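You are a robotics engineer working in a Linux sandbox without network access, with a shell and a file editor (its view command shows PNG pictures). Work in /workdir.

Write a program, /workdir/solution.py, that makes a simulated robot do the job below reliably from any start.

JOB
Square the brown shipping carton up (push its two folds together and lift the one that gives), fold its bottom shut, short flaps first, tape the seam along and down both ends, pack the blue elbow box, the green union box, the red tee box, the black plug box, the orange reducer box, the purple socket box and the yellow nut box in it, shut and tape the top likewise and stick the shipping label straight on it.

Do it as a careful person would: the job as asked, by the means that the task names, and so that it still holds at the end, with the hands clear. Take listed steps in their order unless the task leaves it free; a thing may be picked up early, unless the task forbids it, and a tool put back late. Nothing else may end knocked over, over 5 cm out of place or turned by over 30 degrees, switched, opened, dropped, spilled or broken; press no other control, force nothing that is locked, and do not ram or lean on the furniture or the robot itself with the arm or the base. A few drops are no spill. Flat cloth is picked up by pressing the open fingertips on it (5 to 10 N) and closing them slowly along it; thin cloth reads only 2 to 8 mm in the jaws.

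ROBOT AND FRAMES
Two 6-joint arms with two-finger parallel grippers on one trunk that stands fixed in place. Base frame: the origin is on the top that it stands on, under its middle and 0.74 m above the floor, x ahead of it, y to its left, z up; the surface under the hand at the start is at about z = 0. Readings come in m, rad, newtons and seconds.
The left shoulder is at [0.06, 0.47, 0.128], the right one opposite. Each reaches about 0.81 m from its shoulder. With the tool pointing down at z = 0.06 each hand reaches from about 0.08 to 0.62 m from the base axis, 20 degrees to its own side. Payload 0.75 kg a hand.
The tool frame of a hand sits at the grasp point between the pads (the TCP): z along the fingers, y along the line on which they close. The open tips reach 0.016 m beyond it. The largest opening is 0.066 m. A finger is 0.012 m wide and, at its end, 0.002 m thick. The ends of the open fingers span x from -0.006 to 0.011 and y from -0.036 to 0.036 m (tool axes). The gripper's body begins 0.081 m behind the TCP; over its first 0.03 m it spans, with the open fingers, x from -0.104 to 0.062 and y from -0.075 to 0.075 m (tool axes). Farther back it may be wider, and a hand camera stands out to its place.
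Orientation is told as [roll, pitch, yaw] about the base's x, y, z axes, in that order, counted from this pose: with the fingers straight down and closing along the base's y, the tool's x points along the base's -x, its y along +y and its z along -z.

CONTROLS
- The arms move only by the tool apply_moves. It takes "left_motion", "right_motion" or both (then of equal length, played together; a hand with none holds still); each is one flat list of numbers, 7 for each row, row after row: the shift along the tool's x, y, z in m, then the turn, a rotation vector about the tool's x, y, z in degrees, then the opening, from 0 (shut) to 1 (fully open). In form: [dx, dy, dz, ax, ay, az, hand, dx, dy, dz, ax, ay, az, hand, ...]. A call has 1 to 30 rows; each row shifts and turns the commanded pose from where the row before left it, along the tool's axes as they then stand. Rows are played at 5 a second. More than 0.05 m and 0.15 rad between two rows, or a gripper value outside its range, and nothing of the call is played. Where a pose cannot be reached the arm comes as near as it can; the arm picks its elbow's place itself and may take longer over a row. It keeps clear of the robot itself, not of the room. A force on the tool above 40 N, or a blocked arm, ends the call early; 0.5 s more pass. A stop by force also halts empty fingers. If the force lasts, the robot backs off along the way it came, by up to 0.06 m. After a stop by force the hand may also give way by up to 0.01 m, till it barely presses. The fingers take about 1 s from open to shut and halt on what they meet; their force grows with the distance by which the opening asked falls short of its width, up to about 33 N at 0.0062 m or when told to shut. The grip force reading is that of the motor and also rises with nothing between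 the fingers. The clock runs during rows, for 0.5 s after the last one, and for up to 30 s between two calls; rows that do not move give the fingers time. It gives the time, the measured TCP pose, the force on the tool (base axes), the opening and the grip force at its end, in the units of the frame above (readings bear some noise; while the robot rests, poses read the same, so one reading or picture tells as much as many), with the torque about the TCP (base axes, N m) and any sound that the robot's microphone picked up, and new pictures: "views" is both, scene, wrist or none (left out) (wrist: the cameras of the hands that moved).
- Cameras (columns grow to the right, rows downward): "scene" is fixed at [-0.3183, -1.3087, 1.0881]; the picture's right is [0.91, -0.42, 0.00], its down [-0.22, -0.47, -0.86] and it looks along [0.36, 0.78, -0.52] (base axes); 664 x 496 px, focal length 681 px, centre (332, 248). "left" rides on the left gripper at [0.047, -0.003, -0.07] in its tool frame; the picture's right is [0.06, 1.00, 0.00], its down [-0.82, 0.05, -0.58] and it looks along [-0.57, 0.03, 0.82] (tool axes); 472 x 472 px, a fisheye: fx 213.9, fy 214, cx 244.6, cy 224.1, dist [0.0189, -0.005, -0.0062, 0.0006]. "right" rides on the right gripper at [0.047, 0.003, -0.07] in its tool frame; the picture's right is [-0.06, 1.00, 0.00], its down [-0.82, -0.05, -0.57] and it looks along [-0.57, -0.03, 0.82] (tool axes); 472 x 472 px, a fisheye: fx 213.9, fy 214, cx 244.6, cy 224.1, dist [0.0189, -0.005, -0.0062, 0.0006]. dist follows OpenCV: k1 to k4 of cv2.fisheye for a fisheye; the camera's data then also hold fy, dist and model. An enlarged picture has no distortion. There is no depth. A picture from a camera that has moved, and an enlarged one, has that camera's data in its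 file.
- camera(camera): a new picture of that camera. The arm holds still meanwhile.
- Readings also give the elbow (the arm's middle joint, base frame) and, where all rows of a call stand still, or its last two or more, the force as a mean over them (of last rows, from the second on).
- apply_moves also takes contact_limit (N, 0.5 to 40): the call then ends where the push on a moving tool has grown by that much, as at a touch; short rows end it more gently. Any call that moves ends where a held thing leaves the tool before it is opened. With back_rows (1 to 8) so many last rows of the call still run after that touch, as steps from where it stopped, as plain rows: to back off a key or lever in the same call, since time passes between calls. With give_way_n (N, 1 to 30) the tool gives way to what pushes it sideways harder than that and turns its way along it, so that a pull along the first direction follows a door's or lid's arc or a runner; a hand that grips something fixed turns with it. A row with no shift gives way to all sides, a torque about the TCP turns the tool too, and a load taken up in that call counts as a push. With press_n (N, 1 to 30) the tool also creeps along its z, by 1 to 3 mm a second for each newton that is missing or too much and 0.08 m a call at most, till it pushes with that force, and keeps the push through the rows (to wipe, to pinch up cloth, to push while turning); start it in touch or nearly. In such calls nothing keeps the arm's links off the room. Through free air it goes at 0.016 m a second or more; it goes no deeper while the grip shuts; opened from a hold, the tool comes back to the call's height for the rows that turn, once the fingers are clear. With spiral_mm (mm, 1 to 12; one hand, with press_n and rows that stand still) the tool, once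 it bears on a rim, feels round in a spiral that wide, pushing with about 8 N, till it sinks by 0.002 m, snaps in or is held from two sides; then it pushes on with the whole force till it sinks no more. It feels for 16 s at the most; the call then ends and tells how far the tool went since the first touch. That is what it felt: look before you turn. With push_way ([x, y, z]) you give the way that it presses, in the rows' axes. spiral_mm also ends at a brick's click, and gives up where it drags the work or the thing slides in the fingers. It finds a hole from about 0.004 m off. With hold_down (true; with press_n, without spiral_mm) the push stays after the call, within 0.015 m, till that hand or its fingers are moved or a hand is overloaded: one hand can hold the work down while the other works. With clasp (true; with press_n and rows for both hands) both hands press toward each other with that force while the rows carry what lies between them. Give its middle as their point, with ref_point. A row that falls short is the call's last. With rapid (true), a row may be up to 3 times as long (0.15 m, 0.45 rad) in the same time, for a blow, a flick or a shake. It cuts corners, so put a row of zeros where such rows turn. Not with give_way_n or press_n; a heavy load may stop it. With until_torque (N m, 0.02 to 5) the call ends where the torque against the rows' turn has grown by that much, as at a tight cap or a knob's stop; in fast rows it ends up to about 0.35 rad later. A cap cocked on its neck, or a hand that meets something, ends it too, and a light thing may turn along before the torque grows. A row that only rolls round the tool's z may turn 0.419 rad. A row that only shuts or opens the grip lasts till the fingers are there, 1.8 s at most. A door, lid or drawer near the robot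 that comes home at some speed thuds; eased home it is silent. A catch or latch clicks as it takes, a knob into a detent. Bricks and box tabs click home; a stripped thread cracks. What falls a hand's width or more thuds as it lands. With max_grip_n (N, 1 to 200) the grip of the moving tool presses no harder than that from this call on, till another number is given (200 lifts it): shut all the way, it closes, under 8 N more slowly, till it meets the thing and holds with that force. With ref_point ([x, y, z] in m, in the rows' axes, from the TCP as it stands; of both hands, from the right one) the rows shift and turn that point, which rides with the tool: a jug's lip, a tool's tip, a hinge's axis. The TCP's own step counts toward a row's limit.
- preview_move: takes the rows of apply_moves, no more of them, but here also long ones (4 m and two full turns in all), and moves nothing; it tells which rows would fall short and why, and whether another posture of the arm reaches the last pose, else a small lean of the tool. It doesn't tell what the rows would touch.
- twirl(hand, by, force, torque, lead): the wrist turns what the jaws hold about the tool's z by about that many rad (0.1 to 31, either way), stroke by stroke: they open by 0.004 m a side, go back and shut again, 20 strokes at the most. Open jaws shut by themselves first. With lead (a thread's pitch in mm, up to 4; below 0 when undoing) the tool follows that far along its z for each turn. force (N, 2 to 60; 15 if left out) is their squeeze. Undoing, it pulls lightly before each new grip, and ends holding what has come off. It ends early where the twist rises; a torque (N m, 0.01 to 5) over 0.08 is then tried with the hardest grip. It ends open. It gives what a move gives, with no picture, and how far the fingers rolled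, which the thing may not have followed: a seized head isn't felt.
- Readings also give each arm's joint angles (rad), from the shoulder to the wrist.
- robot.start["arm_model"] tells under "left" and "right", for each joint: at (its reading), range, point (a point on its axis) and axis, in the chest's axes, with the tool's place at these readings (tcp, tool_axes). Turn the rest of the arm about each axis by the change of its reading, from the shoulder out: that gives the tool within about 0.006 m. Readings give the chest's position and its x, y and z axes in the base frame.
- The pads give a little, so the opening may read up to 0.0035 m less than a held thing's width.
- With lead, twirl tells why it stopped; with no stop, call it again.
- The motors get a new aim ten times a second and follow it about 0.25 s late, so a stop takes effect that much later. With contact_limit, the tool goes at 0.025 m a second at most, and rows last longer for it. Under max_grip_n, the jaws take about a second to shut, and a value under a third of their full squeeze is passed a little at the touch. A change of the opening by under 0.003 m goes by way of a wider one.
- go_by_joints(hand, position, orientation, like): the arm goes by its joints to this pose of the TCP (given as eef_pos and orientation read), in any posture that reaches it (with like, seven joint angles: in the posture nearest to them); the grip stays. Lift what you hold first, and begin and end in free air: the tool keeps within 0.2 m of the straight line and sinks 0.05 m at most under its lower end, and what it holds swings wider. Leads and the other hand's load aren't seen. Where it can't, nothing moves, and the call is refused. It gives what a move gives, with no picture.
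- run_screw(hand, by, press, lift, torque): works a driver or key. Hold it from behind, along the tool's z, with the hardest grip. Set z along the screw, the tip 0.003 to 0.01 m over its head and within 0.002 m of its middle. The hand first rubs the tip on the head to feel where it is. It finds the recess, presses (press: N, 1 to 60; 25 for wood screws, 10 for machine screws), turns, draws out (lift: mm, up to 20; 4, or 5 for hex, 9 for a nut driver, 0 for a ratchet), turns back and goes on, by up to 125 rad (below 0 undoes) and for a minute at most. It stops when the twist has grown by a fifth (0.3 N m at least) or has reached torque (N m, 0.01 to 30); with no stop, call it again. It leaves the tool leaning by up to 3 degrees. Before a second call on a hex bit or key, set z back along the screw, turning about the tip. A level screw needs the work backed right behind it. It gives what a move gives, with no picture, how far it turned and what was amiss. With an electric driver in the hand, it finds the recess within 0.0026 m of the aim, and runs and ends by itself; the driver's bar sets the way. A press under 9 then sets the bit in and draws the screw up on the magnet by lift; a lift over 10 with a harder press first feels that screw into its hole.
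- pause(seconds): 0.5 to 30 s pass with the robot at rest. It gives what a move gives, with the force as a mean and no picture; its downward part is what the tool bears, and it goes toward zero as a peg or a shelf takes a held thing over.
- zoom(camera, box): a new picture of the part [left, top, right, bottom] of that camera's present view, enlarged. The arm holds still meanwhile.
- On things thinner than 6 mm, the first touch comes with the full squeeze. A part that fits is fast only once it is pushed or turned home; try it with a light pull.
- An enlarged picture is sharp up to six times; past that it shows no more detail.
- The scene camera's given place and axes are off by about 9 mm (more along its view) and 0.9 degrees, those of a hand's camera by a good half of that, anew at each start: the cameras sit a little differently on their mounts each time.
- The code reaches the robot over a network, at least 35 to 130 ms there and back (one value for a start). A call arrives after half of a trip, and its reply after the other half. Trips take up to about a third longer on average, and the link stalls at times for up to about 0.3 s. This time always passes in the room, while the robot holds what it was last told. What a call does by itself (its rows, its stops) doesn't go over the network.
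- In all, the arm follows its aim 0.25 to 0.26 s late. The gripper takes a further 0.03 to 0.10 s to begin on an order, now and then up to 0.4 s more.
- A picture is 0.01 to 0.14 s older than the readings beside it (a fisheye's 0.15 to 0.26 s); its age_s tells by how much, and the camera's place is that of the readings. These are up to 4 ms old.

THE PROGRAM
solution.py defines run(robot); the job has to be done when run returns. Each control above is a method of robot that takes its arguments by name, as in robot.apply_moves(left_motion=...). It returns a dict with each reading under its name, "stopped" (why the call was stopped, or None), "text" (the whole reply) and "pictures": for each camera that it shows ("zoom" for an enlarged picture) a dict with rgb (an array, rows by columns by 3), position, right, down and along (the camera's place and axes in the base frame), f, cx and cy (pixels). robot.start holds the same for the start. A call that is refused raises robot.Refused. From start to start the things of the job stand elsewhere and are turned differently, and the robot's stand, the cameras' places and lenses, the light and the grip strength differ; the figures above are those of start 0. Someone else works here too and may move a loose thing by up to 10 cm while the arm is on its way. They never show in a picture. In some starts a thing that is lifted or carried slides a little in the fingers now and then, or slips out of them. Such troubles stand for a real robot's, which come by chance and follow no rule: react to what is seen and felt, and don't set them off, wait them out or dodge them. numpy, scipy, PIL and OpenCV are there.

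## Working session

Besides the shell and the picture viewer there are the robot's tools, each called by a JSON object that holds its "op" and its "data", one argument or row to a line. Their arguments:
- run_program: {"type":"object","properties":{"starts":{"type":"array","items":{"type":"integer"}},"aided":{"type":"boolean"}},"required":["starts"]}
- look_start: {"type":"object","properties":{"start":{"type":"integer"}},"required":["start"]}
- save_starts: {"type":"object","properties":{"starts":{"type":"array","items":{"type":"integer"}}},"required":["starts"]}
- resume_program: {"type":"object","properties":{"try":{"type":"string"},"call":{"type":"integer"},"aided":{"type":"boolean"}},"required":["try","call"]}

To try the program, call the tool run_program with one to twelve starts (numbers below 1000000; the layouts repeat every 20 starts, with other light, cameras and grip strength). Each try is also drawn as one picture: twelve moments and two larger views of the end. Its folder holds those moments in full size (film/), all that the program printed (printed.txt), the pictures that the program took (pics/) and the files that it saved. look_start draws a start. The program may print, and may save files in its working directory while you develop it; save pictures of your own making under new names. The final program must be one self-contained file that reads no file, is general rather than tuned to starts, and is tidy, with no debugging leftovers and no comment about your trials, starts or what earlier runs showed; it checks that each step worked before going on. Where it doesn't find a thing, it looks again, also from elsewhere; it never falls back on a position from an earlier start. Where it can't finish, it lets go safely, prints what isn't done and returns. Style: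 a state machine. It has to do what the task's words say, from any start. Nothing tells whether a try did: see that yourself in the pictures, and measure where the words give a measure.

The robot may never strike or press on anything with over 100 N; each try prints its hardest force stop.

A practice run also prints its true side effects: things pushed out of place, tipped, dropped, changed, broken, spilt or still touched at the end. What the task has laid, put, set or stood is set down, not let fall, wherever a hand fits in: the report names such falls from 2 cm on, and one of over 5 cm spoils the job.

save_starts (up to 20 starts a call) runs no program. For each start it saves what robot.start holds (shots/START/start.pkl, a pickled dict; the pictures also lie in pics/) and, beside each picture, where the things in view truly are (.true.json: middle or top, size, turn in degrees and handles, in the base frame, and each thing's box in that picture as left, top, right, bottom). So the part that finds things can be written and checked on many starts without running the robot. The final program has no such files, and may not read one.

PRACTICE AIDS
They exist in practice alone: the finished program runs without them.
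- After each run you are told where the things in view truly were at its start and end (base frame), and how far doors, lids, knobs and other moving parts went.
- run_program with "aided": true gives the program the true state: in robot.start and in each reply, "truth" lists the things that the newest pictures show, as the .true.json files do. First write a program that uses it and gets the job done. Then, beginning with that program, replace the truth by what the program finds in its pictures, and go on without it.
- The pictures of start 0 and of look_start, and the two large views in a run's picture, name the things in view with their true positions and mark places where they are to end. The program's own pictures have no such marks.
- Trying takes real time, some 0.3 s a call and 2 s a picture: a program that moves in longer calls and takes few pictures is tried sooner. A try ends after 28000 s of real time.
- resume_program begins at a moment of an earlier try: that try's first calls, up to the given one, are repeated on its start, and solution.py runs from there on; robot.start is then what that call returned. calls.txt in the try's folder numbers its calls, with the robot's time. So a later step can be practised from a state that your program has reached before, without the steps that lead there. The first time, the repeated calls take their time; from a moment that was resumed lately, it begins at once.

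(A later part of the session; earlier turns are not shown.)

```bash
cd /workdir; ls; ls src dev; wc -l src/*
```

```text
dev
pics
runs
shots
solution.py
src
start0
tmp
dev:
a1.py
a2.py
a3.py
base.py
cartlib.py
coll.py
dims.py
e1.py
e10.py
e11.py
e12.py
e13.py
e14.py
e15.py
e16.py
e17.py
e18.py
e19.py
e2.py
e20.py
e21.py
e22.py
e23.py
e24.py
e25.py
e26.py
e27.py
e28.py
e29.py
e3.py
e30.py
e4.py
e5.py
e6.py
e7.py
e8.py
e9.py
gunlib.py
ident.py
l.sh
lib.py
mock.py
mont.py
pnp.py
top.py
v.sh

src:
a_geometry.py
b_arm.py
c_things.py
d_belief.py
e_view.py
f_arms.py
   88 src/a_geometry.py
  115 src/b_arm.py
  168 src/c_things.py
  128 src/d_belief.py
  378 src/e_view.py
  367 src/f_arms.py
 1244 total
```

```bash
cd /workdir; cat src/a_geometry.py src/b_arm.py src/c_things.py
```

```text
"""Set up, tape, pack, close and label a shipping carton with two arms.

The job is a state machine (class Job). It rests on three layers:
  Belief and Eyes  keep one Gaussian estimate of the things, the cameras' mounts and the
                   arms' reading errors, and refine it by fitting model edges to pictures;
  Arms             moves the true fingertips, and plans joint paths round all that is known;
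  the skills       each do one piece of handwork and are checked by looking afterwards.
Lengths are in metres; angles in the skills are in degrees, elsewhere in radians.
"""
import collections
import itertools

import cv2
import numpy as np

cv2.setNumThreads(1)

DEG = np.pi / 180
X, Y, Z = np.eye(3)
FLAT = np.array([1.0, 1.0, 0.0])
HANDS = ("left", "right")
SIDE = {"left": 1, "right": -1}
OTHER = {"left": "right", "right": "left"}


class Trouble(Exception):
    """A step could not be done as planned."""


# ---------------------------------------------------------------- geometry

def norm(v):
    return float(np.linalg.norm(v))


def unit(v):
    v = np.asarray(v, float)
    return v / (np.linalg.norm(v, axis=-1, keepdims=True) + 1e-12)


def wrap(angle, period=2 * np.pi):
    return (angle + period / 2) % period - period / 2


def rot(vector):
    return cv2.Rodrigues(np.asarray(vector, float))[0]


def rotvec(R):
    return cv2.Rodrigues(np.ascontiguousarray(R))[0].ravel()


def turn(axis, angle):
    """Rotation about base axis 0, 1 or 2; an array of angles gives an array of matrices."""
    c, s = np.cos(angle), np.sin(angle)
    i, j = (axis + 1) % 3, (axis + 2) % 3
    R = np.zeros(np.shape(angle) + (3, 3))
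    R[..., axis, axis] = 1
    R[..., i, i] = R[..., j, j] = c
    R[..., j, i], R[..., i, j] = s, -s
    return R


def cross(a, b):
    return np.array([a[1] * b[2] - a[2] * b[1], a[2] * b[0] - a[0] * b[2], a[0] * b[1] - a[1] * b[0]])


def frame(z, y):
    """Tool axes with the fingers along z, closing as nearly as possible along y."""
    z = unit(z)
    y = unit(y - z * (y @ z))
    return np.column_stack([cross(y, z), y, z])


def heading(azimuth, pitch=0.0):
    """Unit vector of an azimuth and a downward pitch, both in degrees."""
    a, p = azimuth * DEG, pitch * DEG
    return np.array([np.cos(a) * np.cos(p), np.sin(a) * np.cos(p), -np.sin(p)])


def azimuth_of(v):
    return np.arctan2(v[1], v[0]) / DEG


def ramp(value, zero, one):
    return np.clip((value - zero) / (one - zero), 0, 1)


# ---------------------------------------------------------------- arm model

ELBOW_AT = np.array([0.0596, 0.0, 0.3])
UPPER_ARM, FOREARM, HAND_LENGTH = norm(ELBOW_AT), 0.3, 0.1997
ELBOW_BEND = np.arctan2(ELBOW_AT[0], ELBOW_AT[2])
JOINT_AXES = (2, 1, 1, 2, 1, 2)
JOINT_LOW = np.array([-3.054, -1.815, 0.035, -3.054, -1.832, -3.054])
JOINT_HIGH = np.array([3.054, 1.2217, 3.106, 3.054, 2.199, 3.054])
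SHOULDER = {h: np.array([0.06, 0.47 * SIDE[h], 0.128]) for h in HANDS}
FINGERS_DOWN = np.diag([-1.0, 1.0, -1.0])
HALF_ROLL = np.diag([-1.0, -1.0, 1.0])
TIP = 0.016
FULL_OPENING = 0.066


def links(hand, q):
    """Elbow, wrist, TCP and the frame after each joint, for one posture or an array of them."""
    q = np.asarray(q, float)
    frames = [turn(2, q[..., 0])]
    for j in range(1, 6):
        frames.append(frames[-1] @ turn(JOINT_AXES[j], q[..., j]))
    elbow = SHOULDER[hand] + frames[1] @ ELBOW_AT
    wrist = elbow + FOREARM * frames[2][..., 2]
    return elbow, wrist, wrist + HAND_LENGTH * frames[5][..., 2], frames


def forward(hand, q):
    _, _, tcp, frames = links(hand, q)
    return tcp, frames[5]


def postures(hand, p, R):
    """The two postures (wrist bent either way) that give a TCP pose; none if out of reach."""
    w = p - HAND_LENGTH * R[:, 2] - SHOULDER[hand]
    out, dist = np.hypot(w[0], w[1]), norm(w)
    if not 0.08 < dist < UPPER_ARM + FOREARM:
        return []
    bend = np.arccos((dist ** 2 - UPPER_ARM ** 2 - FOREARM ** 2) / (2 * UPPER_ARM * FOREARM))
    swing = np.arctan2(w[1], w[0])
    lift = (np.arctan2(out, w[2]) - ELBOW_BEND
            - np.arctan2(FOREARM * np.sin(bend), UPPER_ARM + FOREARM * np.cos(bend)))
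    arm = [swing, lift, bend + ELBOW_BEND]
    M = (turn(2, swing) @ turn(1, lift + arm[2])).T @ R
    a, b, c = np.arctan2(M[1, 2], M[0, 2]), np.arccos(min(1, max(-1, M[2, 2]))), np.arctan2(M[2, 1], -M[2, 0])
    return [np.array(arm + [a, b, c]), np.array(arm + [wrap(a + np.pi), -b, wrap(c + np.pi)])]


def inverse(hand, p, R, near):
    return min(postures(hand, p, R), key=lambda q: np.abs(q - near).sum(), default=None)


def joint_margin(q):
    return np.minimum(q - JOINT_LOW, JOINT_HIGH - q).min(axis=-1)


def gravity_torques(hand, q, load=0.0):
    elbow, wrist, tcp, frames = links(hand, q)
    R, shoulder = frames[5], SHOULDER[hand]
    masses = [(0.8, (shoulder + elbow) / 2, 1), (0.7, (elbow + wrist) / 2, 2),
              (0.9, wrist + R @ [-0.01, 0, 0.08], 5), (load, tcp + R @ [0.07, 0, -0.03], 5)]
    torques = np.zeros(6)
    for j, pivot in enumerate((shoulder, shoulder, elbow, wrist, wrist, wrist)):
        moment = sum(mass * (centre - pivot) for mass, centre, last in masses if last >= j)
        axis = frames[j][:, JOINT_AXES[j]]
        torques[j] = 9.81 * (moment[0] * axis[1] - moment[1] * axis[0])
    return torques


def joint_lag(torques, way):
    """How far the joints come to rest from their aim, by load and last direction of travel."""
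    t = torques
    rising = np.array([-4, -4.3 + t[1], -6.5 + 0.83 * t[2], -5, -5.5 + 6 * t[4], -4.5])
    falling = np.array([4, 11.1 + 4.7 * t[1], 1.2 + 3.8 * t[2], 5, 5.8 + 6 * t[4], 4.2])
    return (rising * (1 + way) + falling * (1 - way)) / 2000


FINGER_BALLS = np.array([[0.004, 0.002, 0.010, 0.006], [0.004, 0.007, -0.008, 0.011],
                         [0.004, 0.015, -0.032, 0.018], [0.004, 0.021, -0.06, 0.023]])
BODY_BALLS = np.array([[0, 0.055, -0.1, 0.021], [0, -0.055, -0.1, 0.021], [0, 0.02, -0.104, 0.025],
                       [0, -0.02, -0.104, 0.025], [0.044, 0, -0.088, 0.019], [-0.045, 0, -0.11, 0.027],
                       [-0.079, 0, -0.108, 0.026], [0, 0, -0.148, 0.037]])
UPPER_BALLS, ARM_BALLS, FINGERTIPS = 3, 9, slice(9, 13)


def arm_balls(hand, q, opening, carried=()):
    """Balls (x, y, z, radius) that cover an arm, its hand and what it holds, for an array of postures."""
    elbow, wrist, tcp, frames = links(hand, np.atleast_2d(q))
    near = FINGER_BALLS + [0, opening / 2, 0, 0]
    own = np.vstack([np.stack([near, near * [1, -1, 1, 1]], axis=1).reshape(-1, 4), BODY_BALLS, *carried])
    centres = [SHOULDER[hand] + t * frames[1][..., 2] for t in (0.09, 0.16, 0.23)]
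    centres += [elbow - 0.035 * frames[1][..., 0]] + [elbow + t * (wrist - elbow) for t in np.linspace(0.12, 1, 5)]
    centres = np.concatenate([np.stack(centres, axis=1), tcp[:, None] + own[:, :3] @ frames[5].transpose(0, 2, 1)], axis=1)
    radii = np.r_[0.03, 0.028, 0.028, 0.05, 0.04, 0.033, 0.033, 0.036, 0.04, own[:, 3]]
    return np.concatenate([centres, np.broadcast_to(radii[:, None], centres.shape[:2] + (1,))], axis=2)


def ball_gaps(a, b):
    """Least gap between two sets of balls, per posture."""
    gaps = np.linalg.norm(a[:, :, None, :3] - b[:, None, :, :3], axis=3) - a[:, :, None, 3] - b[:, None, :, 3]
    return gaps.min(axis=(1, 2))


def read_pose(reply, hand):
    roll, pitch, yaw = reply[hand + "_orientation"]
    R = turn(2, yaw) @ turn(1, pitch) @ turn(0, roll) @ FINGERS_DOWN
    return np.array(reply[hand + "_eef_pos"], float), R


def read_joints(reply, hand):
    q = np.array(reply[hand + "_joint angles"], float)[[0, 1, 3, 4, 5, 6]]
    if hand == "left":
        q[[0, 3, 5]] *= -1
    return q


# ---------------------------------------------------------------- models of the things

class Solid:
    """A convex body between a lower and an upper outline, both counter-clockwise about its z."""

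    def __init__(self, low, high, colour):
        low, high = np.array(low, float), np.array(high, float)
        k = len(low)
        i = np.arange(k)
        following = (i + 1) % k
        self.normals = np.vstack([unit(np.cross(low[following] - low, high - low)), -Z, Z])
        self.offsets = (self.normals * np.vstack([low, low[0], high[0]])).sum(axis=1)
        self.corners = np.vstack([low, high])
        self.starts = np.vstack([low, low, high])
        self.ends = np.vstack([high, low[following], high[following]])
        self.faces = np.column_stack([np.r_[i, i, i], np.r_[(i - 1) % k, np.full(k, k), np.full(k, k + 1)]])
        self.drawn = np.ones(3 * k, bool)
        self.half = np.abs(self.corners).max(axis=0)
        self.colour = colour

    def hit(self, origin, rays):
        """How far each ray runs before it enters the solid (inf if it misses), and through which face."""
        slope = rays @ self.normals.T
        slope[np.abs(slope) < 1e-9] = 1e-9
        t = (self.offsets - self.normals @ origin) / slope
        entering = np.where(slope < 0, t, -np.inf)
        face = entering.argmax(axis=1)
        enter = entering[np.arange(len(rays)), face]
        leave = np.where(slope > 0, t, np.inf).min(axis=1)
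        return np.where((enter < leave) & (enter > 0), enter, np.inf), face


def rectangle(x0, x1, y0, y1, z):
    return [(x0, y0, z), (x1, y0, z), (x1, y1, z), (x0, y1, z)]


def cuboid(x, y, z, colour, drawn=True):
    solid = Solid(*(rectangle(-x / 2, x / 2, -y / 2, y / 2, level) for level in (-z / 2, z / 2)), colour)
    solid.drawn[:] = drawn
    return solid


def cylinder(radius, length, colour, sides=20):
    ring = radius * turn(2, np.arange(sides) * 2 * np.pi / sides)[:, :, 0]
    return Solid(ring - length / 2 * Z, ring + length / 2 * Z, colour)


def attitude(state):
    """Axes of a state that begins x, y, z, yaw, roll, pitch."""
    return turn(2, state[3]) @ turn(1, state[5]) @ turn(0, state[4])


def as_state(p, R):
    return np.r_[p, np.arctan2(R[1, 0], R[0, 0]), np.arctan2(R[2, 1], R[2, 2]), -np.arcsin(np.clip(R[2, 0], -1, 1))]


class Rigid:
    """Solids fixed to one another; the state is x, y, z, yaw, roll, pitch."""

    def __init__(self, *parts):
        self.solids = [solid for solid, _ in parts]
        self.places = np.array([place for _, place in parts], float)

    def place(self, state):
        R = attitude(state)
        return np.repeat(R[None], len(self.solids), axis=0), state[:3] + self.places @ R.T


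LENGTH, WIDTH, CARD, FLAP = 0.22, 0.15, 0.004, 0.075
LONG_HINGE, SHORT_HINGE = 0.0507, 0.047
SKEW, UPPER, LOWER = 6, 7, 11
FRONT, RIGHT, BACK, LEFT = range(4)
ON_FLAPS, ON_BOTTOM = LONG_HINGE + FLAP, LONG_HINGE + CARD / 2


class Carton:
    """Four hinged walls and eight flaps.

    The state goes on with the angle between the front and the end walls, and the folds of the
    upper and the lower flaps (inward is positive) in the order front, right, back, left.
    The carton's x runs along the seam and its z toward the upper flaps.
    """

    def __init__(self):
        self.hinges = np.array([LONG_HINGE, SHORT_HINGE] * 2)
        walls = [cuboid(span, CARD, 2 * h, "card") for span, h in zip([LENGTH, WIDTH] * 2, self.hinges)]
        flaps = [cuboid(span, CARD, FLAP, "card") for span in [LENGTH, WIDTH - 0.006] * 2]
        self.solids = walls + flaps + flaps

    @staticmethod
    def folds(skew):
        across = WIDTH / 2 * np.array([np.cos(skew), np.sin(skew), 0])
        return np.array([i * LENGTH / 2 * X + j * across for i, j in ((-1, -1), (1, -1), (1, 1), (-1, 1))])

    def place(self, state):
        folds = self.folds(state[SKEW])
        following = folds[[1, 2, 3, 0]]
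        along = unit(following - folds)
        inward = np.column_stack([-along[:, 1], along[:, 0], np.zeros(4)])
        middles = (folds + following) / 2 - CARD / 2 * inward
        axes, centres = [np.stack([along, inward, np.tile(Z, (4, 1))], axis=2)], [middles]
        for first, up in ((UPPER, 1), (LOWER, -1)):
            c, s = np.cos(state[first:first + 4, None]), np.sin(state[first:first + 4, None])
            outward = c * up * Z + s * inward
            axes.append(np.stack([up * along, c * inward - s * up * Z, outward], axis=2))
            centres.append(middles + up * self.hinges[:, None] * Z + FLAP / 2 * outward)
        R = attitude(state)
        return R @ np.concatenate(axes), state[:3] + np.concatenate(centres) @ R.T


class Fingers:
    """A hand's two fingers in its tool frame; the state is the opening."""

    def __init__(self):
        self.solids = []
        for side in (1, -1):
            root, middle, end = ((x0, x1, *sorted((-0.001 * side, y * side))) for x0, x1, y in
                                 ((-0.022, 0.03, 0.055), (-0.008, 0.016, 0.021), (-0.0005, 0.009, 0.001)))
            front = Solid(rectangle(*middle, -0.02), rectangle(*end, 0.02), "black")
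            rear = Solid(rectangle(*root, -0.025), rectangle(*middle, 0.025), "black")
            front.drawn[4:8] = rear.drawn[:] = False
            self.solids += [front, rear]

    @staticmethod
    def place(state):
        y = state[0] / 2 + 0.001
        return np.array([np.eye(3)] * 4), np.array([(0, s * y, TIP - back) for s in (1, -1) for back in (0.02, 0.065)])


BOXES = ("blue", "green", "red", "black", "orange", "purple", "yellow")
BOX_SIZE = np.array([0.06, 0.042, 0.036])
FEEDER_SIZE, LABEL_ON_FEEDER = np.array([0.117, 0.1065, 0.073]), np.array([0, -0.026, 0.039])
LABEL_WIDTH, LABEL_LENGTH = 0.076, 0.114
ROLL, ROLLER = np.array([0.035, 0.0095, 0]), np.array([0.1415, -0.0495, 0])
ROLLER_RADIUS, GUN_WIDTH = 0.012, 0.058

MODELS = {name: Rigid((cuboid(*BOX_SIZE, name), (0, 0, 0))) for name in BOXES}
MODELS["carton"] = Carton()
MODELS["left fingers"] = MODELS["right fingers"] = Fingers()
MODELS["feeder"] = Rigid((cuboid(*FEEDER_SIZE, "slate"), (0, 0.0043, 0)),
                         (cuboid(LABEL_WIDTH, LABEL_LENGTH, 0.001, "paper"), LABEL_ON_FEEDER))
MODELS["label"] = Rigid((cuboid(LABEL_WIDTH, LABEL_LENGTH, 0.001, "paper"), (0, 0, 0)))
MODELS["leaflet"] = Rigid((cuboid(0.1, 0.42, 0.302, "", False), (0.05, 0, 0.156)),
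                          (cuboid(0.001, 0.099, 0.067, "card"), (-0.001, -0.1025, 0.0505)),
                          (cuboid(0.001, 0.08, 0.045, "card", False), (-0.001, 0.1, 0.055)),
                          (cuboid(0.001, 0.05, 0.035, "card", False), (-0.001, 0.151, 0.224)))
MODELS["gun"] = Rigid((cuboid(0.1235, 0.024, 0.034, "red"), (-0.092, -0.017, 0)),
                      (cylinder(0.053, 0.048, "tape"), ROLL),
                      (cylinder(0.037, 0.054, "red"), ROLL),
                      (cylinder(ROLLER_RADIUS, 0.052, "black", 12), ROLLER))


CARRIED_BALLS = {name: np.array([[-0.013, 0, 0, 0.029], [0.013, 0, 0, 0.029]]) for name in BOXES}
CARRIED_BALLS["label"] = np.array([[0, y, 0, 0.04] for y in (-0.025, 0.025)])
CARRIED_BALLS["gun"] = np.array([[-0.138, -0.017, 0, 0.02], [-0.1, -0.017, 0, 0.02], [*ROLL, 0.057],
                                 [0.1, -0.025, 0, 0.028], *([*ROLLER[:2], z, 0.013] for z in (-0.016, 0.016))])


def fixture(centre, size, lean=0.0):
    return cuboid(*size, ""), turn(1, lean), np.array(centre, float)


POLE = [fixture((-0.082, 0, 0.36), (0.042, 0.042, 0.68), -0.273), fixture((0, 0, 0.045), (0.09, 0.09, 0.09))]
ARM_BASE = {h: [fixture(SHOULDER[h] - 0.043 * Z, (0.1, 0.1, 0.17)), fixture(SHOULDER[h] - 0.11 * Z, (0.19, 0.19, 0.036)),
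                fixture(SHOULDER[h] - [0.14, 0, 0.088], (0.14, 0.11, 0.08))] for h in HANDS}
FIXTURES = POLE + ARM_BASE["left"] + ARM_BASE["right"]
```

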